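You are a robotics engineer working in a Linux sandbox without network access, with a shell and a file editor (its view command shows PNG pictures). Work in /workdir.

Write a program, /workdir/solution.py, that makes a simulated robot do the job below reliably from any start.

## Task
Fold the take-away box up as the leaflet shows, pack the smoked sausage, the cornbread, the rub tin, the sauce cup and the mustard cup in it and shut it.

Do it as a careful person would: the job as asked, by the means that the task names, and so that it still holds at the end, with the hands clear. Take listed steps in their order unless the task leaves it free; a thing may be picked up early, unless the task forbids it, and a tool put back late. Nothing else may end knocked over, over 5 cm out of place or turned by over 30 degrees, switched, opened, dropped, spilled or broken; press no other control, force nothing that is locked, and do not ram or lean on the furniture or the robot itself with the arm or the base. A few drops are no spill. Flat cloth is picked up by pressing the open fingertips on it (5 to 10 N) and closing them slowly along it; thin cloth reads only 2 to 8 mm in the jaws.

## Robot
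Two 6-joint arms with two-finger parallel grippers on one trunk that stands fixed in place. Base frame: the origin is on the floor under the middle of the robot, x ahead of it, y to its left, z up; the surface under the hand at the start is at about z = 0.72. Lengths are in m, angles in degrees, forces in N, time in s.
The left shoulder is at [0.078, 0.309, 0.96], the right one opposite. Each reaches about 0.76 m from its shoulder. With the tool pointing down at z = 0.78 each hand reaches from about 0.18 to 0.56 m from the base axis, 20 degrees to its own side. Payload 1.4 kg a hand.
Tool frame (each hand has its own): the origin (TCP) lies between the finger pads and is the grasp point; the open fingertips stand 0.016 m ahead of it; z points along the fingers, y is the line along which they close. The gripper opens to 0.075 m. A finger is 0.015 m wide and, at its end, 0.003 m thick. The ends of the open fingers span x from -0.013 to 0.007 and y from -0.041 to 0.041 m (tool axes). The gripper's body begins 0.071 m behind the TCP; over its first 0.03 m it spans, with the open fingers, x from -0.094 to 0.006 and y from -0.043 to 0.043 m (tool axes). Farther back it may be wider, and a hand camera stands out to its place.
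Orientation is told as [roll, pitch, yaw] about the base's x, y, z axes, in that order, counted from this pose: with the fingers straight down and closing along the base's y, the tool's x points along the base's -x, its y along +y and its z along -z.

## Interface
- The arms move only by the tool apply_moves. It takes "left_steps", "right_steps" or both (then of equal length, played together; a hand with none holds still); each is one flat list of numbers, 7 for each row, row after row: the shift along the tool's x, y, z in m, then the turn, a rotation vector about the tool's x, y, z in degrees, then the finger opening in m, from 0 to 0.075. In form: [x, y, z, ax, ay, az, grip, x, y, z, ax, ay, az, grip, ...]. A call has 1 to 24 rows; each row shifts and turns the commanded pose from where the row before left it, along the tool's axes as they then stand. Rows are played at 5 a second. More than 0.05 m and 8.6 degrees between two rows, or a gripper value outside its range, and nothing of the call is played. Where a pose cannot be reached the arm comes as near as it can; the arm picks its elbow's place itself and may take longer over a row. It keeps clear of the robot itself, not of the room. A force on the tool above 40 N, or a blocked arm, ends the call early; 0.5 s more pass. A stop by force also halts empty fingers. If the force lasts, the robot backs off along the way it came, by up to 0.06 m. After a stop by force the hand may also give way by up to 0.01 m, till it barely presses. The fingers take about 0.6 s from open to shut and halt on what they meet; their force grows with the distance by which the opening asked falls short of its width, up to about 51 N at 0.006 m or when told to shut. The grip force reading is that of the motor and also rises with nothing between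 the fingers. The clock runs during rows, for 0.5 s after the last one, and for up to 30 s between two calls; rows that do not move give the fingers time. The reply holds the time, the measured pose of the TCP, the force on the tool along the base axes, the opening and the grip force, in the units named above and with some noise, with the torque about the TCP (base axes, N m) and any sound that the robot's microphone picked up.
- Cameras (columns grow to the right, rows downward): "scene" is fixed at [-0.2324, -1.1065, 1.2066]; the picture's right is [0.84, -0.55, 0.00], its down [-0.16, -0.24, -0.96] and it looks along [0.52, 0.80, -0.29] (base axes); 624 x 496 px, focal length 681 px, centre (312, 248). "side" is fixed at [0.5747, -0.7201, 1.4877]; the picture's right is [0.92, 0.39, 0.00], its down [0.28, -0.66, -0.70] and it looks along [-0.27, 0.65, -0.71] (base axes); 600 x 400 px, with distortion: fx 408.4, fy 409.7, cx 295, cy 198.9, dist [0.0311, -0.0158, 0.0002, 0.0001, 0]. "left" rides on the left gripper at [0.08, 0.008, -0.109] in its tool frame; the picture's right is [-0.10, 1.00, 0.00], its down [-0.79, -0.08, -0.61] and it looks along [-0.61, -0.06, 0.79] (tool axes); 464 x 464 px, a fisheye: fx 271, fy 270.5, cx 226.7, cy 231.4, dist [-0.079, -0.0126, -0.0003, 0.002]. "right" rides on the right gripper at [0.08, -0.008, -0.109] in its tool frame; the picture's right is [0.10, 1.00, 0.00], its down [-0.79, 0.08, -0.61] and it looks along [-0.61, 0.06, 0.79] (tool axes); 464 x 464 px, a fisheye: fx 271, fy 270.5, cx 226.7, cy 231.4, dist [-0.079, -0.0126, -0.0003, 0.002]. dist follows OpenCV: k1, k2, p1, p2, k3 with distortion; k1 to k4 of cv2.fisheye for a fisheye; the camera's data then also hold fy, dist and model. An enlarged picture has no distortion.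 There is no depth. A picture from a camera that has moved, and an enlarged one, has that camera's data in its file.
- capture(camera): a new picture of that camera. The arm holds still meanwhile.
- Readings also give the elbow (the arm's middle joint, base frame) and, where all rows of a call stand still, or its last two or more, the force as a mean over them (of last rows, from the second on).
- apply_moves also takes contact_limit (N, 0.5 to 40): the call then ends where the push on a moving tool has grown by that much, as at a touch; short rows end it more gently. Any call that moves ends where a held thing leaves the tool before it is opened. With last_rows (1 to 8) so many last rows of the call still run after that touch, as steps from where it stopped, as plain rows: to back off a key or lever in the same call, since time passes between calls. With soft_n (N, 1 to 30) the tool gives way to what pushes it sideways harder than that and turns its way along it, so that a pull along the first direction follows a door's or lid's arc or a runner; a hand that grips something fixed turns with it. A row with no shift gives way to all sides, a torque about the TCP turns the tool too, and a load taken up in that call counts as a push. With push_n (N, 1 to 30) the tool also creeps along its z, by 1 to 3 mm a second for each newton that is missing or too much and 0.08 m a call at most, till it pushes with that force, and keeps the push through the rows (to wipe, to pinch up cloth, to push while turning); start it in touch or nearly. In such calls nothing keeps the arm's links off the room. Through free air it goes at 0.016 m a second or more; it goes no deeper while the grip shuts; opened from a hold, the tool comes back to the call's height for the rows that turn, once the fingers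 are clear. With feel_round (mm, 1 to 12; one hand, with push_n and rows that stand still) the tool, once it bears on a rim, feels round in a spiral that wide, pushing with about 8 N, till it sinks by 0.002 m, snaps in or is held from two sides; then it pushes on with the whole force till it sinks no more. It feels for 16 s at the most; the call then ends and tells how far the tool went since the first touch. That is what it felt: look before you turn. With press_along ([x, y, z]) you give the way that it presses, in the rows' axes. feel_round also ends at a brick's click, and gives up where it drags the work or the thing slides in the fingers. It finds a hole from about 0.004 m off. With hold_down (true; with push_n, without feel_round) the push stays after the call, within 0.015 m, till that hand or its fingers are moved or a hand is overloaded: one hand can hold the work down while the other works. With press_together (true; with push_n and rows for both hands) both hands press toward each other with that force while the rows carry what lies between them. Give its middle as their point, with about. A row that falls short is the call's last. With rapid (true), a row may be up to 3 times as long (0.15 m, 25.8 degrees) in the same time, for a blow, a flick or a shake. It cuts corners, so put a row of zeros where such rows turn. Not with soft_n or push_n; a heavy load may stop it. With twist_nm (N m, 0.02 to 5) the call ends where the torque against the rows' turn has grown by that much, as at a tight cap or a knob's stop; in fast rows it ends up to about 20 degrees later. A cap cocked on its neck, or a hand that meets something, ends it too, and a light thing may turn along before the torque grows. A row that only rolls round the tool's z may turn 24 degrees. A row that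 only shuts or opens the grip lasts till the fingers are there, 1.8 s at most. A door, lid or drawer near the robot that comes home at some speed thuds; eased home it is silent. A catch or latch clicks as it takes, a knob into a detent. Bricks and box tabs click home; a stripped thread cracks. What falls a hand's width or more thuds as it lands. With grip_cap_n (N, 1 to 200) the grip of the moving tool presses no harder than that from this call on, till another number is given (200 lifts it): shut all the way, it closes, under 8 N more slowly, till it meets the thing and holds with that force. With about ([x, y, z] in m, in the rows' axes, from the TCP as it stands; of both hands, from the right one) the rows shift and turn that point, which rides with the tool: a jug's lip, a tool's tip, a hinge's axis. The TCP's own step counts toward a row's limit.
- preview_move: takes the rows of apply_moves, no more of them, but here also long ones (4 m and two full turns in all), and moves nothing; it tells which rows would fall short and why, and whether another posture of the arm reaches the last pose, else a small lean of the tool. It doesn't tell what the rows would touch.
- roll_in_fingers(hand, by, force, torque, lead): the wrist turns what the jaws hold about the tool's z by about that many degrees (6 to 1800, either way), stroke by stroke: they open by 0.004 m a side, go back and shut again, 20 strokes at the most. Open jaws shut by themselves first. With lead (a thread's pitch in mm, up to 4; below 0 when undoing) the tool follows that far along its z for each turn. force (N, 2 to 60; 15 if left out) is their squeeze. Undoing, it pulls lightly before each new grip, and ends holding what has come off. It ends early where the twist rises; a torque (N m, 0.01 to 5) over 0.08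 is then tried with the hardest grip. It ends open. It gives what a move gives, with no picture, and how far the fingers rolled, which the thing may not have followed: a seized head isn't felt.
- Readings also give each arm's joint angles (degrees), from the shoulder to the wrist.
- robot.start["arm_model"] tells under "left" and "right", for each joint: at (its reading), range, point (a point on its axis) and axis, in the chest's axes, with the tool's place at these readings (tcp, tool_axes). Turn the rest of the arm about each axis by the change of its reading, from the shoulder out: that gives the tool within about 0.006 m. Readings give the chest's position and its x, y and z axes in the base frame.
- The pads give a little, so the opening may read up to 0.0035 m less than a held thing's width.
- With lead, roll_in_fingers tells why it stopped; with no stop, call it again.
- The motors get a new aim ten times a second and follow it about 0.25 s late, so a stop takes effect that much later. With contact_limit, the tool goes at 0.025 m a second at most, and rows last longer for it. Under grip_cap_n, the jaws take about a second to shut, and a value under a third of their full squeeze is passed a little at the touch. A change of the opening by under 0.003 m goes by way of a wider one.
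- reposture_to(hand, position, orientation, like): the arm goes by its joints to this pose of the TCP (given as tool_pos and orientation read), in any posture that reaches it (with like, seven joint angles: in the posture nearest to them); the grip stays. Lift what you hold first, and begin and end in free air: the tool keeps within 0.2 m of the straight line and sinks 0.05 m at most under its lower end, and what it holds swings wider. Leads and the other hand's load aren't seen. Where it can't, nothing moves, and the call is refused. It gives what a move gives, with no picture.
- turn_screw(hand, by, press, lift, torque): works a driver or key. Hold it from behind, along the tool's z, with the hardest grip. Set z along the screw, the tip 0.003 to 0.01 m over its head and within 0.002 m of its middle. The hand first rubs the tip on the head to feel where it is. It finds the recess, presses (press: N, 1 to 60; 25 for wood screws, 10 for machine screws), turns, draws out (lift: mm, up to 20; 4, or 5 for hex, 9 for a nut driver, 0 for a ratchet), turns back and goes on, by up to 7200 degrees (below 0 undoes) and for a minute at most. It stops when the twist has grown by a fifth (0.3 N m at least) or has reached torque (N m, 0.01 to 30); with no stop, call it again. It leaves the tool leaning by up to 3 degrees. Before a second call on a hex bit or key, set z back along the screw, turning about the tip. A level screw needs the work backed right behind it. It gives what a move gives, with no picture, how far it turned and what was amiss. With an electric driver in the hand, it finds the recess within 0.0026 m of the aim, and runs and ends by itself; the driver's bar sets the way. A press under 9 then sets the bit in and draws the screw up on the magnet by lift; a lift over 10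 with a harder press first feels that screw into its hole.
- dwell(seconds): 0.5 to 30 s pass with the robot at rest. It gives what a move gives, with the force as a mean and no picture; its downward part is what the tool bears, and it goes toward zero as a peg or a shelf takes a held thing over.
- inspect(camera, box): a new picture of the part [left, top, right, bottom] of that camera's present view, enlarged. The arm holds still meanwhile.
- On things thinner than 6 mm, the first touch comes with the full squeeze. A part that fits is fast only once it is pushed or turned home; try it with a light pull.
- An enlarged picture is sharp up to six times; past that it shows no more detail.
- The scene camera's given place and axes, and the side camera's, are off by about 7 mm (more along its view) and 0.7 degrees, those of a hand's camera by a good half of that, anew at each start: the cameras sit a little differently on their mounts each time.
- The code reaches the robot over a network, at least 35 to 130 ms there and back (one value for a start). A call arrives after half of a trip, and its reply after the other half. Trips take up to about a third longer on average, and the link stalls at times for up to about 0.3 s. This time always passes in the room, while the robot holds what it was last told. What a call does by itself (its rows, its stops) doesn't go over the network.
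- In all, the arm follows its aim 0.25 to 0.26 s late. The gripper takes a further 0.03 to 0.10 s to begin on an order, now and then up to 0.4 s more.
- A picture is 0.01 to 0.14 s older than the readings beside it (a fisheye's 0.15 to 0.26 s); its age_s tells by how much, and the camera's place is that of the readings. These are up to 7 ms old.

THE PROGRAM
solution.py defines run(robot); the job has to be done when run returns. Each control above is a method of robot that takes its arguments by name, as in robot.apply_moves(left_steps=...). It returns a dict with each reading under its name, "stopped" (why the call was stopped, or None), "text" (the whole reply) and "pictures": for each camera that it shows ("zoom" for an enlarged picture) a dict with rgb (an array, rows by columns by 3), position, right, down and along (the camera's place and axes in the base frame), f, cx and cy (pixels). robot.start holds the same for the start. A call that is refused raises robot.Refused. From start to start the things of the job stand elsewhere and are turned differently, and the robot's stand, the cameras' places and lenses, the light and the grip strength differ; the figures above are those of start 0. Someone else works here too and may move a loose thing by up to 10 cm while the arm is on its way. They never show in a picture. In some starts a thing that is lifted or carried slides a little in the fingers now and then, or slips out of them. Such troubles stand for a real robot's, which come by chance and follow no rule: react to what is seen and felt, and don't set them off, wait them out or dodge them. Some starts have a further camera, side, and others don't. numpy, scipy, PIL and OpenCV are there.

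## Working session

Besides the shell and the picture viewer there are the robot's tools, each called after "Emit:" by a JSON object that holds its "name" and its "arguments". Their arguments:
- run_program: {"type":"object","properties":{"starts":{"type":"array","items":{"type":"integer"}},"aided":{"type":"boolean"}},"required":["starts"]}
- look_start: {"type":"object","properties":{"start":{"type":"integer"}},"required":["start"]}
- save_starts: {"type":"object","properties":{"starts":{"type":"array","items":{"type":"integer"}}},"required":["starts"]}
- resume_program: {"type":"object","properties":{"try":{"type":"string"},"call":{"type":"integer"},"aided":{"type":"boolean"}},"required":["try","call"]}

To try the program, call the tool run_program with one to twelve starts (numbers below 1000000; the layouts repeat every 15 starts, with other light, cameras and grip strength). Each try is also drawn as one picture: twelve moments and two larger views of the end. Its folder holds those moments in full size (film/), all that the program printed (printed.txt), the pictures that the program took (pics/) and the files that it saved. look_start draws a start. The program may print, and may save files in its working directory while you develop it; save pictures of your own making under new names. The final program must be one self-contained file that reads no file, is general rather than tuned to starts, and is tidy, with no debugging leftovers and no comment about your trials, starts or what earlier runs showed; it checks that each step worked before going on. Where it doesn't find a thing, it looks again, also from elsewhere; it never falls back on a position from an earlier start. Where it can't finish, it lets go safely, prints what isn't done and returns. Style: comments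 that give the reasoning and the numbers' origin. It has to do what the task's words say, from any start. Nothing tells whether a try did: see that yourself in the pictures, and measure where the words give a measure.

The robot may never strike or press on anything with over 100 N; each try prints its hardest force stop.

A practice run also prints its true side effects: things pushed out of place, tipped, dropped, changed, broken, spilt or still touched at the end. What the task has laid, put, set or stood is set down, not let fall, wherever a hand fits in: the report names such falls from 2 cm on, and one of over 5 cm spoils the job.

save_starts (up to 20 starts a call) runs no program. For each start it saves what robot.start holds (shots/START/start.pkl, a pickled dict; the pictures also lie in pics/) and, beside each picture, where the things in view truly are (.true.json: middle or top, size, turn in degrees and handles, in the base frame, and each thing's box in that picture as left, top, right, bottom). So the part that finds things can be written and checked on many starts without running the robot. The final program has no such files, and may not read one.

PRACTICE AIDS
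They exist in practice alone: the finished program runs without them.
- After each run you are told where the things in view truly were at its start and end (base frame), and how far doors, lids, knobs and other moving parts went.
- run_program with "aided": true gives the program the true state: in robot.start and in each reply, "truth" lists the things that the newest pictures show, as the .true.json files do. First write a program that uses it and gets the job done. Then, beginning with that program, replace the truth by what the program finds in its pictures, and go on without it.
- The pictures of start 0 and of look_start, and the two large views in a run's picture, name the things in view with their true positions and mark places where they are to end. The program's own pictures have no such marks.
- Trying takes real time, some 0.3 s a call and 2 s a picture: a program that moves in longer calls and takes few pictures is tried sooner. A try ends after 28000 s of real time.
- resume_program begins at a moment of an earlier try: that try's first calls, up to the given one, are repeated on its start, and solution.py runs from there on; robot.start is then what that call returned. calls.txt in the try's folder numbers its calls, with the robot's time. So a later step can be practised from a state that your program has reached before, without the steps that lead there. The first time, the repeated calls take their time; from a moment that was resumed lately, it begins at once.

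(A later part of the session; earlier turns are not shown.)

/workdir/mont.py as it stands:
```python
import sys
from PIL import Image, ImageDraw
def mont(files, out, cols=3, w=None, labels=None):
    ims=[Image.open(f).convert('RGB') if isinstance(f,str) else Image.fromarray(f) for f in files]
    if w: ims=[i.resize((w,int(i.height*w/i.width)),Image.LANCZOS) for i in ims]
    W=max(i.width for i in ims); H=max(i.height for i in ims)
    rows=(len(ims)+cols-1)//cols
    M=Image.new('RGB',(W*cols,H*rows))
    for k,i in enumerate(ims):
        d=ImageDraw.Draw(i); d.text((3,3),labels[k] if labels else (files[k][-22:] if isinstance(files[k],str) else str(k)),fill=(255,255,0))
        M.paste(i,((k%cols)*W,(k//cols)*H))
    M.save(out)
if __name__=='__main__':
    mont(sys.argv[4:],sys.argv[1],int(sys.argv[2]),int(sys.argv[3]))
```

```bash
cd /workdir && cat src/plan.py src/cam.py
```

```text
# ---------------------------------------------------------------- choosing postures

# The arm as balls: link (see frames), centre, radius, and which finger the ball rides on.
BALLS = np.array(
    [[4, x, f * y, z, r, f] for x, y, z, r in ((0, .002, .011, .005), (-.002, .003, .001, .007), (0, .005, -.01, .007), (-.014, .005, -.011, .007),
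                                              (0, .006, -.023, .008), (-.025, .006, -.023, .008),
                                              (-.003, .01, -.04, .011), (-.045, .01, -.04, .011), (-.007, .013, -.055, .014),
                                              (-.045, .013, -.057, .014), (-.082, .013, -.056, .014)) for f in (1, -1)]
    + [[4, x, y, -.081, .018, 0] for x in (-.08, -.044, -.008) for y in (-.043, 0, .043)]
    + [[4, .088, 0, -.115, .018, 0], [4, .055, 0, -.11, .009, 0], [4, .025, 0, -.11, .01, 0],
       [3, 0, 0, .045, .032, 0], [3, 0, 0, 0, .03, 0], [2, -.035, 0, .068, .03, 0], [2, -.068, 0, .068, .034, 0], [2, 0, 0, 0, .046, 0],
       [1, 0, 0, .19, .031, 0], [1, 0, 0, .13, .034, 0], [1, -.012, 0, .07, .042, 0], [1, 0, 0, 0, .052, 0]])
RADII = BALLS[:, 4]
FINGERTIPS = 4
TABLE = 0.72
TRUNK = (pose([0, 0, 0.835]), np.array([0.162, 0.45, 0.035]))


def balls(q, s, width):
    F = np.stack(frames(q, s), -3)[..., BALLS[:, 0].astype(int), :, :]
    return apply(F, BALLS[:, 1:4] + np.multiply.outer(np.multiply.outer(width, BALLS[:, 5]), [0, 0.5, 0]))


def gaps(C, cuboids):
    """Each ball's distance from the nearest of the cuboids."""
    best = np.full(C.shape[:-1], 1.0)
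    for T, half in cuboids:
        d = np.abs((C - T[:3, 3]) @ T[:3, :3]) - half
        best = np.minimum(best, norm(np.maximum(d, 0)) + np.minimum(d.max(-1), 0))
    return best - RADII


def body_gap(C):
    column = norm(np.stack([C[..., 0] - 0.06, np.abs(C[..., 1]) - 0.3, np.maximum(C[..., 2] - 0.99, 0)], -1)) - 0.07 - RADII
    return np.minimum(gaps(C, [TRUNK]), column)[..., :-4].min(-1)


def arm_gap(C, D):
    d2 = (C * C).sum(-1)[..., :, None] + (D * D).sum(-1)[..., None, :] - 2 * C @ np.swapaxes(D, -1, -2)
    return (np.sqrt(np.maximum(d2, 0)) - RADII[:, None] - RADII).min((-1, -2))


def short(gap, least, ample):
    """Cost of a clearance: nothing when ample, 1 at the least that will do, steeply more below."""
    u = np.maximum((ample - gap) / (ample - least), 0)
    return u * u + 20 * np.maximum(u - 1, 0)


def attitudes(leans=(0, 12, 24, 36, 48), step=15):
    """Tool orientations: every spin about the fingers, leaning by these angles from straight down toward every side."""
    tilts = [rv(rad(lean) * np.array([np.cos(a), np.sin(a), 0])) for lean in leans
             for a in np.linspace(0, 2 * np.pi, min(16, 1 + int(lean * 0.6)), endpoint=False)]
    return (np.array(tilts)[:, None] @ RZ(np.arange(0, 360, step)) @ DOWN).reshape(-1, 3, 3)


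def tip_at(p, R, at=TIP):
    return pose(p - mul(R, at), R)


class Plan:
    """One arm's way through some poses, with its cost."""

    def __init__(self, arm, T, q, C, cost, index, grip):
        self.arm, self.T, self.q, self.C, self.cost, self.index, self.grip = arm, T, q, C, cost, index, grip


def options(arm, T, width, cost=0.0, card=(), fixed=(), keep=40, frame=np.eye(4)):
    """The best of the candidate ways T (way, step, 4, 4) for this arm. card holds the box's slabs at each step; the
    fingertips may touch those, and the table. fixed are things to keep well clear of."""
    q, room = ik(T, arm.s)
    room = room.min(1)
    index = np.flatnonzero((room > rad(2.5)) & (np.abs(np.diff(q, axis=1)).max((1, 2), initial=0) < 1.2))
    q = q[index]
    C = balls(q, arm.s, width)
    cost = np.broadcast_to(cost, len(T))[index] + short(room[index], rad(3), rad(14)) + short(body_gap(C).min(1), 0.018, 0.04)
    cost += short((C[..., 2] - RADII - TABLE)[..., FINGERTIPS:].min((1, 2)), 0.003, 0.01)
    cost += short(gaps(C, fixed).min((1, 2)), 0.008, 0.03)
    if len(card):
        near = np.min([gaps(C[:, i], cuboids) for i, cuboids in enumerate(card)], 0)
        cost += short(near[:, FINGERTIPS:FINGERTIPS + 4].min(1), -0.003, 0.004) + short(near[:, FINGERTIPS + 4:FINGERTIPS + 12].min(1), 0.002, 0.012)
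        cost += short(near[:, FINGERTIPS + 12:].min(1), 0.008, 0.025)
    return [Plan(arm, inv(frame) @ T[index[i]], q[i], C[i], cost[i], index[i], np.ravel(width)[0]) for i in np.argsort(cost)[:keep]]


def effort(plan):
    """A slight cost for getting there, so that an arm doesn't swing round for nothing."""
    return 0.12 * np.abs(plan.q[0] - plan.arm.qd).max()


def pair(first, second):
    """The two plans, one of each list, that go best together, and their cost."""
    best = (np.inf,)
    if first and second:
        D = np.array([b.C for b in second])
        costs = np.array([b.cost + effort(b) for b in second])
        for a in first:
            if a.cost + costs.min() < best[0]:
                total = a.cost + effort(a) + costs + short(arm_gap(a.C, D).min(1), 0.018, 0.05)
                i = total.argmin()
                if total[i] < best[0]:
                    best = (total[i], a, second[i])
    return best


def route(arm, goal, cuboids, others, start=None):
    """Joint angles to swing through to the goal, clear of the cuboids, the table and the other arm's balls; else None."""
    start = arm.qd if start is None else start

    def slack(q):
        C = balls(q, arm.s, arm.grip)
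        return np.minimum.reduce([gaps(C, cuboids).min(-1) - 0.015, (C[..., 2] - RADII).min(-1) - TABLE - 0.02,
                                  body_gap(C) - 0.025, arm_gap(C, others) - 0.025])

    need = min(0, slack(np.array([start, goal])).min() - 0.002)
    t = np.linspace(0, 1, 22)[:, None]
    if slack(start + t * (goal - start)).min() >= need:
        return [goal]
    rng = np.random.default_rng(0)
    for spread in (0.15, 0.3, 0.55):
        via = start + rng.uniform(0.1, 0.9, (150, 1)) * (goal - start) + rng.normal(size=(150, 6)) * spread * [1, 0.7, 0.7, 1, 1, 1.5]
        via = np.clip(via, LIMITS[0] + 0.1, LIMITS[1] - 0.1)
        via = via[(slack(via) > 0) & (ik(fk(via, arm.s), arm.s)[1] > 0.05) & (np.abs(via[:, 4] - np.pi / 2) < 1.2)]
        for v in sorted(via, key=lambda v: norm(v - start) + norm(v - goal))[:50]:
            if slack(np.r_[start + t * (v - start), v + t * (goal - v)]).min() >= need:
                return [v, goal]


# ---------------------------------------------------------------- pictures

# The hand cameras' nominal mounts, and the silhouette of a finger as they see it (tool axes, y from the pad outward).
MOUNTS = {s: pose([0.08, -0.0077 * s, -0.1096], RZ(-5.58 * s) @ RY(-37.73) @ RZ(90)) for s in (1, -1)}
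FINGER = np.array([[-.0381, 0, -.03], [-.0066, 0, .016], [.0066, 0, .016], [.0066, .0027, .016], [.007, .00716, -.0113], [.007, .02117, -.045]])


class View:
    """A hand camera's fisheye picture, with the camera's pose T."""

    def __init__(self, picture, T):
        self.T, self.k = T, np.array([1, *picture['dist']])[::-1]
        self.f, self.c = np.array([picture['f'], picture['fy']]), np.array([picture['cx'], picture['cy']])
        self.rgb = np.asarray(picture['rgb'], np.float32) + 1
        red, green, blue = cv2.split(cv2.GaussianBlur(self.rgb, (0, 0), 0.7))
        # Blue over red is blind to shade: about 0.55 on the wood, 0.06 more on the card, 0.9 or more on greys and whites.
        self.pale, self.light = blue / red, np.log(self.rgb.mean(-1))
        warm = (self.pale < 0.78) & (self.pale > 0.36) & (red > 45) & (green > 0.68 * red) & (green < red)
        self.warm = cv2.erode(cv2.morphologyEx(np.uint8(warm), cv2.MORPH_CLOSE, np.ones((3, 3))), np.ones((4, 4))).astype(np.float32)

    def pix(self, X):
        d = (X - self.T[:3, 3]) @ self.T[:3, :3]
        r = norm(d[..., :2]) + 1e-12
        t = np.arctan2(r, d[..., 2])
        return d[..., :2] * (t * np.polyval(self.k, np.minimum(t, 1.25) ** 2) / r)[..., None] * self.f + self.c

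    def ray(self, uv):
        m = (uv - self.c) / self.f
        t = r = norm(m) + 1e-12
        for _ in range(12):
            t = r / np.polyval(self.k, np.minimum(t, 1.25) ** 2)
        return np.concatenate([m * (np.sin(t) / r)[..., None], np.cos(t)[..., None]], -1) @ self.T[:3, :3].T

    def hit(self, uv, z):
        d = self.ray(uv)
        return self.T[:3, 3] + d * (z - self.T[2, 3]) / np.minimum(d[..., 2:], -1e-3)

    def sample(self, X, *images):
        uv = np.float32(self.pix(X)).reshape(len(X), -1, 2)
        return [cv2.remap(image, uv[..., 0], uv[..., 1], cv2.INTER_LINEAR).reshape(X.shape[:-1] + image.shape[2:]) for image in images]


def moved(T, d):
    return pose(T[:3, 3] + d[:3], rv(d[3:]) @ T[:3, :3])


def offset(T, U):
    return np.r_[U[:3, 3] - T[:3, 3], logm(U[:3, :3] @ T[:3, :3].T)]


def slope(f, x, h=1e-6):
    y = f(x)
    return np.array([f(x + h * e) - y for e in np.eye(len(x))]).T / h


def pieces(a, b, length, trim=0.0):
    """A line cut into short pieces: their middles and spans."""
    a, b = np.asarray(a, float), np.asarray(b, float)
    a, b = a + trim * unit(b - a), b - trim * unit(b - a)
    n = max(1, round(norm(b - a) / length))
    return [(a + (b - a) * (i + 0.5) / n, (b - a) / n) for i in range(n)]


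def align(view, middles, spans, across, respond, reaches, prior):
    """Moves the view till model lines lie on what `respond` finds beside them, searching less and less far.
    prior is the covariance of the view's shift and turn; returns the one after, and which pieces fit."""
    start, d, information = view.T, np.zeros(6), np.linalg.inv(prior)
    for reach in reaches:
        o = np.arange(-reach - 0.006, reach + 0.0061, 0.0004)
        X = middles[:, None, None] + o[:, None, None] * across[:, None, None] + np.linspace(-0.5, 0.5, 7)[:, None] * spans[:, None, None]
        response = respond(X) * (np.abs(o) <= reach)
        k = (response * np.exp(-0.5 * (o / reach) ** 2)).argmax(1)
        found = response[np.arange(len(k)), k] > 1
        seen = middles + o[k, None] * across - view.T[:3, 3]
        rays = seen @ view.T[:3, :3]
        sigma = 0.00015 + 0.0012 * norm(seen)

        def miss(d):
            T = moved(start, d)
            return found * (unit(np.cross(spans, rays @ T[:3, :3].T)) * (middles - T[:3, 3])).sum(1) / sigma

        for _ in range(6):
            r, J = miss(d), slope(miss, d)
            w = 1 / (1 + (r / np.maximum(1.5, reach / 3 / sigma)) ** 2)
            H = information + J.T @ (w[:, None] * J)
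            d = d - np.linalg.solve(H, information @ d + J.T @ (w * r))
        view.T = moved(start, d)
    return np.linalg.inv(H), found & (np.abs(miss(d)) < 2)


def find_mount(picture, s, width):
    """Where the camera sits on the hand, from the open fingers against the bright table."""
    view = View(picture, MOUNTS[s])
    line = [p for a, b in zip(FINGER, FINGER[1:]) for p in pieces(a, b, 0.009, 0.1 * norm(b - a))]
    middles, spans = np.moveaxis(line, 1, 0)
    middles += [0, width / 2, 0]
    middles, spans = np.r_[middles, middles * [1, -1, 1]], np.r_[spans, spans * [-1, 1, -1]]

    def respond(X):
        red = view.sample(X, view.rgb[..., 0])[0].mean(-1)
        return smooth(red, 1.2, order=1) * (smooth(red, 1.2) < 175) / 6

    across = unit(np.cross(spans, middles - view.T[:3, 3]))
    good = align(view, middles, spans, across, respond, (0.012, 0.008, 0.004, 0.002, 0.001), np.diag([0.004] * 3 + [0.005] * 3) ** 2)[1]
    return view.T, good.mean()
```

```bash
cd /workdir && cat src/see.py src/dev.py t14.py off.py
```

```text
# ---------------------------------------------------------------- seeing the box

def outline():
    """Short pieces of the panels' edges: panel, middle, span (card to its left), and whether on the panel's crease."""
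    marks = []
    for name, (_, _, _, corners) in PANELS.items():
        corners = np.c_[corners, np.full(len(corners), CARD / 2)]
        if np.cross(corners[1] - corners[0], corners[2] - corners[1])[2] < 0:
            corners = corners[::-1]
        for a, b in zip(corners, np.roll(corners, -1, 0)):
            creases = [n for n, (parent, point, out, _) in PANELS.items() if parent and name in (n, parent)
                       and max(abs(np.dot(p[:2] - point, out)) for p in (a, b)) < 1e-4]
            if norm(b - a) > 0.012 and creases in ([], [name]):
                marks += [(name, m, s, bool(creases)) for m, s in pieces(a, b, 0.018, 0.003)]
    return [np.array(column) for column in zip(*marks)]


MARK_PANEL, MARK_MIDDLE, MARK_SPAN, MARK_CREASE = outline()


def first_card(eye, X, places):
    """How far along the rays from the eye to the points X (at 1) they first meet a panel; 9 where none."""
    first = np.full(X.shape[:-1], 9.0)
    for name, T in places.items():
        e, d = apply(inv(T), eye), (X - eye) @ T[:3, :3]
        t = (CARD / 2 - e[2]) / (d[..., 2] + 1e-12)
        corners = np.array(PANELS[name][3])
        u, v = np.roll(corners, -1, 0) - corners, (e[:2] + t[..., None] * d[..., :2])[..., None, :] - corners
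        side = u[:, 0] * v[..., 1] - u[:, 1] * v[..., 0]
        first = np.where(((side > 0).all(-1) | (side < 0).all(-1)) & (t > 0), np.minimum(first, t), first)
    return first


def marks_seen(eye, angles, panels):
    """The marks of these panels that show from the eye (box frame): edges against the table, and flat creases."""
    places = unfold(angles)
    flat = MARK_CREASE & np.array([abs(angles.get(name, 0)) < 4 for name in MARK_PANEL])
    # The two creases of the front wall's top run together, and the slots and tabs blur the lines beside them.
    blurred = np.isin(MARK_PANEL, ['front', 'inner']) & (np.abs(np.abs(MARK_MIDDLE[:, 0]) - 0.055) < 0.025) & (angles.get('front', 0) < 45)
    use = np.isin(MARK_PANEL, panels) & ~blurred & ~(flat & np.isin(MARK_PANEL, ['top', 'inner']))
    T, flat = np.array([places[name] for name in MARK_PANEL[use]]), flat[use]
    middles, spans, normals = apply(T, MARK_MIDDLE[use]), mul(T[:, :3, :3], MARK_SPAN[use]), T[:, :3, 2]
    outward = unit(np.cross(spans, normals))
    across = unit(np.cross(spans, middles - eye))
    across = np.where(flat[:, None], outward, across * np.sign((across * outward).sum(1))[:, None])
    # A cut face looks as brown as the wood, so the paleness ends with the face that is turned to the eye.
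    middles = middles + CARD / 2 * normals * np.sign(((eye - middles) * normals).sum(1))[:, None]
    inner, outer, beyond = first_card(eye, middles + np.multiply.outer([-0.005, 0.004, 0.008], across), places)
    keep = np.where(flat, np.minimum(inner, outer) > 0.97, (inner < 9) & (inner > 0.9) & (np.minimum(outer, beyond) == 9))
    return middles[keep], spans[keep], across[keep], flat[keep]


def match_box(view, angles, panels, prior, reaches):
    """Aligns a view, posed in the box's frame, to the box."""
    middles, spans, across, crease = marks_seen(view.T[:3, 3], angles, panels)
    clear = view.sample(middles[:, None], view.warm)[0][:, 0] > 0.5
    if clear.sum() < 8:
        return prior, 0, 0
    shown = view.sample(middles[:, None] + np.multiply.outer(across, [-reaches[0], 0, reaches[0]]).swapaxes(1, 2), view.warm)[0].max(1) > 0.5
    middles, spans, across, crease = middles[shown], spans[shown], across[shown], crease[shown]

    def respond(X):
        pale, light, warm = (a.mean(-1) for a in view.sample(X, view.pale, view.light, view.warm))
        # A crease is a faint dark line 5 mm wide; anything much darker is a slit or a shadow.
        ridge = smooth(light, 4.5, order=2) * 20 / 0.005
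        response = np.where(crease[:, None], ridge * (ridge < 16), -smooth(pale, 3.5, order=1) * 8.8 / 0.014)
        return response * (smooth(warm, 5) > 0.97)

    after, good = align(view, middles, spans, across, respond, reaches, prior)
    visible = view.sample(middles[:, None] + np.multiply.outer(across, [-0.004, 0.004]).swapaxes(1, 2), view.warm)[0].min(1) > 0.9
    return after, good.sum(), good.sum() / max(visible.sum(), 1)


CELL = 0.005
GRID = np.stack(np.broadcast_arrays(np.arange(0, 0.95, CELL)[:, None], np.arange(-0.7, 0.9, CELL), TABLE + CARD), -1)


def best_places(maps, points, weights, yaws):
    """For each turn of a pattern of points, its best place on the table: (score, [x, y, turn]). weights(R) gives
    one weight for each point and map."""
    found = []
    for yaw in yaws:
        cells = np.rint(points @ RZ(yaw)[:2, :2].T / CELL).astype(int)
        n, score = np.abs(cells).max(), 0
        for image, weight in zip(maps, weights(RZ(yaw))):
            kernel = np.zeros((2 * n + 1, 2 * n + 1), np.float32)
            np.add.at(kernel, tuple(cells.T + n), weight)
            score = score + cv2.filter2D(image, -1, kernel, borderType=cv2.BORDER_CONSTANT)
        found.append((score.max(), np.r_[GRID.reshape(-1, 3)[score.argmax(), :2], rad(yaw)]))
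    return found


def spot_blank(view):
    """Likely poses of the flat blank, best first: where its outline runs along a rise in paleness, seen from above."""
    pale, warm = view.sample(GRID, view.pale, view.warm)
    valid = cv2.erode(np.float32(warm > 0.99), np.ones((3, 3)))
    rise = [cv2.GaussianBlur(np.clip(g, -0.02, 0.02) * valid, (0, 0), 1.6) for g in np.gradient(pale)]
    middles, spans, _, crease = marks_seen(10 * UP, {}, list(PANELS))
    found = best_places(rise, middles[~crease, :2], lambda R: (np.cross(UP, spans[~crease]) @ R.T).T, range(0, 360, 3))
    peaks = [f for i, f in enumerate(found) if f[0] >= max(found[(i + j) % len(found)][0] for j in range(-3, 4))]
    return [place for _, place in sorted(peaks, key=lambda f: -f[0])[:3]]


def map_table(views):
    """The leaflet and the two boards as cuboids, and for each cell of GRID how far inside the bare table it lies."""
    wood = white = 0
    for view in views:
        bright = view.rgb.min(-1) > 0.8 * np.median(view.rgb[..., 0][view.warm > 0]) if view.warm.any() else False
        sheet = cv2.morphologyEx(np.uint8(bright & (view.pale > 0.8)), cv2.MORPH_CLOSE, np.ones((5, 5)))
        # What is printed on the leaflet or lies on a board belongs to it.
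        for rim in cv2.findContours(sheet, cv2.RETR_EXTERNAL, cv2.CHAIN_APPROX_SIMPLE)[0]:
            if cv2.contourArea(rim) < 30000:
                cv2.fillPoly(sheet, [rim], 1)
        a, b = view.sample(GRID, view.warm * (1 - sheet), np.float32(sheet))
        wood, white = wood + a, white + b
    things = []
    evidence = np.clip(white - wood, -2, 2)
    # The leaflet, 0.42 m wide, leans back by 27 degrees from its foot and is 0.29 m long; the boards are 0.1 by 0.25 m.
    for low, high, yaws, lean, half in (((0, -.21), (.04, .21), range(-60, 101, 2), 27, (.05, .215, .145)),
                                        *[((-.05, -.12), (.05, .12), range(0, 180, 3), 0, (.052, .127, .018))] * 2):
        points = np.stack(np.meshgrid(*[np.arange(a - (0.0575 if lean else 0.0175), b + 0.02, CELL) for a, b in zip(low, high)]), -1).reshape(-1, 2)
        inside = ((points > low) & (points < high)).all(1)
        weight = np.where(inside, 1.0, -0.7 * (points[:, 0] < 0.04 if lean else 1))
        score, place = max(best_places([evidence], points, lambda R: [weight], yaws), key=lambda f: f[0])
        if score > 0.3 * inside.sum():
            foot = box_pose(place)
            things.append((foot @ pose([0, 0, 0], RY(lean)) @ pose([half[0] * bool(lean), 0, half[2]]), np.array(half)))
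            local = apply(inv(foot), GRID)
            covered = (local[..., 0] > -0.01) if lean else (np.abs(local[..., :2]) < np.add(high, 0.01)).all(-1)
            evidence = np.where(covered & (np.abs(local[..., 1]) < 0.21 + local[..., 0] * bool(lean)), 0, evidence).astype(np.float32)
    bare = cv2.morphologyEx(np.uint8(wood > 0.9), cv2.MORPH_OPEN, np.ones((7, 7)))
    return things, (cv2.distanceTransform(bare, cv2.DIST_L2, 5) - cv2.distanceTransform(1 - bare, cv2.DIST_L2, 5)) * CELL


def box_pose(b):
    return pose([b[0], b[1], TABLE], turn(2, b[2]))


class Sight:
    """A Kalman filter over what the pictures tell: each arm's joint offsets, and the box's place and turn."""

    def __init__(self, arms):
        self.arms, self.mounts = arms, dict(MOUNTS)
        self.x = np.zeros(15)
        self.P = np.diag(np.r_[np.tile(rad([1.2, 1.2, 1.2, 1.5, 1.5, 2.5]), 2), 0.05, 0.05, 0.15] ** 2)

    def joints(self, arm):
        return np.arange(6) + 6 * self.arms.index(arm)

    def camera(self, arm, qs, x=None):
        return fk(qs + (self.x if x is None else x)[self.joints(arm)], arm.s) @ self.mounts[arm.s]

    def loosen(self, shift, degrees):
        self.P[12:, 12:] += np.diag([shift, shift, rad(degrees)]) ** 2

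    def weigh(self, arm, qs, picture, angles, panels, reaches, x=None):
        """What a picture makes of the state: (marks that fit, their share of those in view, new state, new covariance)."""
        x0 = self.x if x is None else x
        own = self.joints(arm)
        P = self.P.copy()
        # Play in the gears and sag leave about 0.1 degrees a joint unexplained, partly changing with the posture.
        P[own, own] += rad(0.06) ** 2
        relative = lambda x: inv(box_pose(x[12:])) @ self.camera(arm, qs, x)
        view = View(picture, relative(x0))
        J = slope(lambda x: offset(view.T, relative(x)), x0)
        noise = J[:, own] @ J[:, own].T * rad(0.1) ** 2 + np.diag([0.0004] * 3 + [0.0015] * 3) ** 2
        S = J @ P @ J.T + noise
        after, count, share = match_box(view, angles, panels, S, reaches)
        x = x0
        for _ in range(3):
            J = slope(lambda x: offset(view.T, relative(x)), x)
            K = P @ J.T @ np.linalg.inv(J @ P @ J.T + noise)
            x = x0 + K @ (J @ (x - x0) - offset(view.T, relative(x)))
        return count, share, x, P - K @ (J @ P @ J.T + noise - after) @ K.T


import pickle, traceback, time
np.set_printoptions(precision=4, suppress=True, linewidth=200)
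_LOG = open('log.txt', 'w')
def log(*a):
    print(*a, file=_LOG); _LOG.flush()
TN = {'front wall':'front','wall top':'top','inner wall':'inner','back wall':'back','lid':'lid','lid flap':'flap'}
for _w,_t in (('right','+'),('left','-')):
    TN.update({_w+' side':'side'+_t,_w+' front ear':'front ear'+_t,_w+' back ear':'back ear'+_t,_w+' lid wing':'wing'+_t})
class Spy:
    def __init__(s, robot):
        s.r=robot; s.start=robot.start; s.Refused=robot.Refused; s.n=0; s.truth={}; s.fresh={}; s.heard=[]; s.take(robot.start)
    def take(s, r):
        s.last=r
        if 'truth' in r:
            s.fresh={t['name'].replace('take-away box ','').replace('take-away ',''):t for t in r['truth']}; s.truth.update(s.fresh)
        s.heard+=[l for l in r.get('text','').split('\n') if any(w in l for w in ('sound','click','heard','thud','microphone'))]
    def __getattr__(s, name):
        def f(**a):
            r=getattr(s.r,name)(**a); s.n+=1; s.take(r); return r
        return f
def true_B(job):
    b=job.rig.robot.truth['box']; return pose([*b['centre'][:2],.72],RZ(b['yaw']))
def true_angles(job):
    return {TN[n]:t['now'] for n,t in job.rig.robot.truth.items() if n in TN}
Job=Folder
def note(job, tag='', *arms):
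    sp=job.rig.robot; B=job.B; o=[]; mm=lambda v:','.join('%.0f'%(x*1e3) for x in v)
    for a in arms:
        T=inv(B)@a.T; c=apply(T,TIP); h=T[:3,1]*a.width/2
        o.append('%s %s e %s F %s w%.0f g%.0f'%(a.side[0],mm(c) if a.width<.012 else mm(c-h)+'/'+mm(c+h),mm(c-apply(inv(B)@a.aim,TIP)),mm(B[:3,:3].T@a.force/1e3),a.width*1e3,a.squeeze))
    ang={TN[n]:t['now'] for n,t in sp.fresh.items() if n in TN}; seen=job.__dict__.setdefault('_seen',{})
    ch={n:v for n,v in ang.items() if abs(v-seen.get(n,0))>.9}; seen.update(ch); tail=''
    if 'box' in sp.fresh:
        b=sp.truth['box']; d=inv(job.__dict__.get('_B',true_B(job)))@true_B(job); y=np.degrees(logm(d[:3,:3])[2])
        if norm(d[:2,3])>.0015 or abs(y)>1.1: tail='| dB %s %.0f'%(mm(d[:2,3]),y); job._B=true_B(job)
        job.__dict__.setdefault('_B',true_B(job))
        if b['tilt']>0 or b['centre'][2]>.7225: tail+=' z%.0f t%.0f'%((b['centre'][2]-.721)*1e3,b['tilt'])
    log('%d t%.0f'%(sp.n,job.rig.t),tag,*o,'|',' '.join('%s=%.0f'%(n.replace(' ear','E'),v) for n,v in ch.items()),tail,*sp.heard); sp.heard=[]
Bench.note=note
_LOOKS=open('looks.pkl','wb')
def looked(job,shot,count,share,x):
    arm,qs,pic=shot; sp=job.rig.robot; S=job.sight; tip=lambda x:inv(box_pose(x[12:]))@fk(qs+x[S.joints(arm)],arm.s)
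    d=offset(tip(S.x),tip(x))
    if count<30 or share<.75 or norm(d[:3])>.004: log('  look',arm.side[0],count,'%.2f'%share,(d[:3]*1e3).round(),np.degrees(d[3:]).round(1))
    pickle.dump(dict(n=sp.n,side=arm.side,qs=qs,pic=pic,x0=S.x,P0=S.P,x=x,mounts=S.mounts,angles=dict(job.angles),true=true_angles(job),fresh=[TN[n] for n in sp.fresh if n in TN],name=job.__dict__.get('_name'),count=count,share=share,truth=sp.truth),_LOOKS); _LOOKS.flush(); job._name=None
Bench.looked=looked
def measure(job,arm,name):
    job.sight.loosen(.002,.6); shot=job.shot(arm); job._name=name
    job.angles.update({n:(v if abs(v)>1.5 else 0) for n,v in true_angles(job).items()}); job.use(shot); job.note('measure '+name)
Bench.measure=measure
def snap(job, p=(0,0,0.03), half=0.13, cam='scene'):
    job.rig.run()
    c=job.rig.robot.start['pictures'][cam]; d=apply(job.B,p)-c['position']; z=d@c['along']
    u,v=c['cx']+c['f']*(d@c['right'])/z,c['cy']+c['f']*(d@c['down'])/z; h=c['f']*half/z
    H,W=c['rgb'].shape[:2]; hw=h*W/H; u=np.clip(u,hw,W-hw); v=np.clip(v,h,H-h)
    return job.rig.call('inspect',camera=cam,box=[int(u-hw),int(v-h),int(u+hw),int(v+h)])
def setup(robot):
    job=Job(Spy(robot)); job.survey(); job.note('survey %s %s'%(job.sight.x[12:].round(3),np.degrees(job.sight.x[:12]).round(1))); return job,job.rig,*job.rig.arms
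def mark(job, name):
    job.rig.run(); sp=job.rig.robot
    d={k:v for k,v in job.__dict__.items() if k not in('rig','sight','views')}; d['S']=(job.sight.x,job.sight.P,job.sight.mounts)
    arms=[a.__dict__ for a in job.rig.arms]
    def plain(o):
        if isinstance(o,dict): return {k:plain(v) for k,v in o.items()}
        if isinstance(o,Arm): return '@'+o.side
        return o
    try: pickle.dump((sp.n,plain(d),arms,sp.start,sp.truth),open('mark_%s.pkl'%name,'wb')); log('MARK',name,sp.n)
    except Exception as e: log('mark failed',e)
def restore(robot):
    n,d,arms,start,truth=pickle.load(open(RESUME,'rb'))
    sp=Spy(robot); sp.start=start; sp.n=n; sp.truth={**truth,**sp.truth}; job=Job(sp)
    by={'@'+a.side:a for a in job.rig.arms}
    job.__dict__.update({k:by.get(v,v) if isinstance(v,str) else v for k,v in d.items()})
    job.sight.x,job.sight.P,job.sight.mounts=job.S
    for a,v in zip(job.rig.arms,arms): a.__dict__.update(v)
    return job,job.rig,*job.rig.arms
def begin(robot): return restore(robot) if RESUME else setup(robot)
def run(robot):
    try: main(robot)
    except Exception: log(traceback.format_exc()[-700:])
def go(job,what,best):
    log('PLAN',what,'%.2f'%best[0],[(p.arm.side[0],float(round(p.cost,2))) for p in best[1:]])
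    if best[0]>30: raise Trouble('no plan '+what)
    return best[1:]
def safe(job,f):
    try: f()
    except Trouble as e:
        log('TROUBLE',e)
        if 'no plan' in str(e): raise
        for a in job.rig.arms:
            if a.T[2,3]<.8: a.stay(2,grip=max(a.grip,.04),push=np.zeros(3)).shift(.07*UP)
        job.rig.run(grip_cap_n=200); job.measure(job.rig.right,'floor')
def up(job,name,least=11):
    for i in range(5):
        if job.angles[name]+(job.angles['top'] if name=='inner' else 0)>least: return
        if i<4: safe(job,lambda:job.pinch_up(name,*go(job,'pinch '+name,job.plan_pinch(name))))
    raise Trouble('no lift '+name)
def main(robot):
    job,rig,L,R=begin(robot); st=job.__dict__.get('stage',0)
    def crease(name,end,least):
        for i in range(3):
            up(job,name); safe(job,lambda:job.fold(name,*go(job,'fold '+name,job.plan_fold(name,end)),end))
            if job.angles[name]>least: return
        raise Trouble('no fold '+name)
    def drag(goal): job.drag(*go(job,'drag',job.plan_drag(goal)),goal)
    def ear(n):
        for i in range(2):
            if job.angles[n]<60: safe(job,lambda:job.fold_ear(n,*go(job,n,job.plan_ear(n))))
    def front():
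        up(job,'inner',9); job.roll_front(*go(job,'front',job.plan_front())); assert job.angles['inner']>80
    steps=[lambda:crease('side+',150,85),lambda:drag(pose([.385,job.B[1,3],.72],RZ(180))),lambda:crease('side-',150,85)]+[lambda n=n:ear(n) for n in ('front ear+','front ear-','back ear+','back ear-')]
    steps+=[front,lambda:drag(pose([0,.1,0])@job.B),lambda:crease('flap',155,90),lambda:crease('wing+',140,75),lambda:crease('wing-',140,75)]
    for i in range(st,len(steps)):
        steps[i]()
        if i in (7,8,11): snap(job,half=.2)
        job.stage=i+1; mark(job,'s%d'%(i+1))
import json, glob, pickle, sys, time
from PIL import Image
for _f in ('kin','arm','box','plan','cam','see'): exec(open('/workdir/src/%s.py'%_f).read())
np.set_printoptions(precision=4, suppress=True, linewidth=200)
def load(f):
    p=json.load(open(f[:-4]+'.json')); p['rgb']=np.array(Image.open(f).convert('RGB')); return p
from mont import mont
def log(*a): print(*a)
def looks(d):
    out=[]; f=open(glob.glob('/workdir/runs/%s*/looks.pkl'%d)[0],'rb')
    while True:
        try: out.append(pickle.load(f))
        except EOFError: return out
class A_:
    def __init__(s,side): s.side=side; s.s=1 if side=='right' else -1
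ARMS=(A_('left'),A_('right'))
def sight(l):
    S=Sight(ARMS); S.x,S.P,S.mounts=l['x0'],l['P0'].copy(),l['mounts']; return S,ARMS[l['side']=='right']
def flat(angles):
    P=unfold(angles); return [n for n in PANELS if P[n][2,2]>.9999 and abs(P[n][2,3])<1e-3]
def draw(l,x=None,angles=None,z=1.3):
    S,a=sight(l); x=l['x'] if x is None else x; angles=l['angles'] if angles is None else angles
    v=View(l['pic'],inv(box_pose(x[12:]))@S.camera(a,l['qs'],x)); im=np.float32(l['pic']['rgb']); m=np.median(im[v.warm>0],0) if v.warm.any() else 128
    im=cv2.resize(np.uint8(np.clip((im-m)*2.2+[170,150,125],0,255)),None,fx=z,fy=z)
    for n,T in unfold(angles).items():
        k=MARK_PANEL==n
        for uv in v.pix(apply(T,MARK_MIDDLE[k])): cv2.circle(im,tuple(np.int32((uv+.5)*z)),1,(255,0,0) if n in flat(angles) else (0,0,255),-1)
    return im[:int(350*z)]
```

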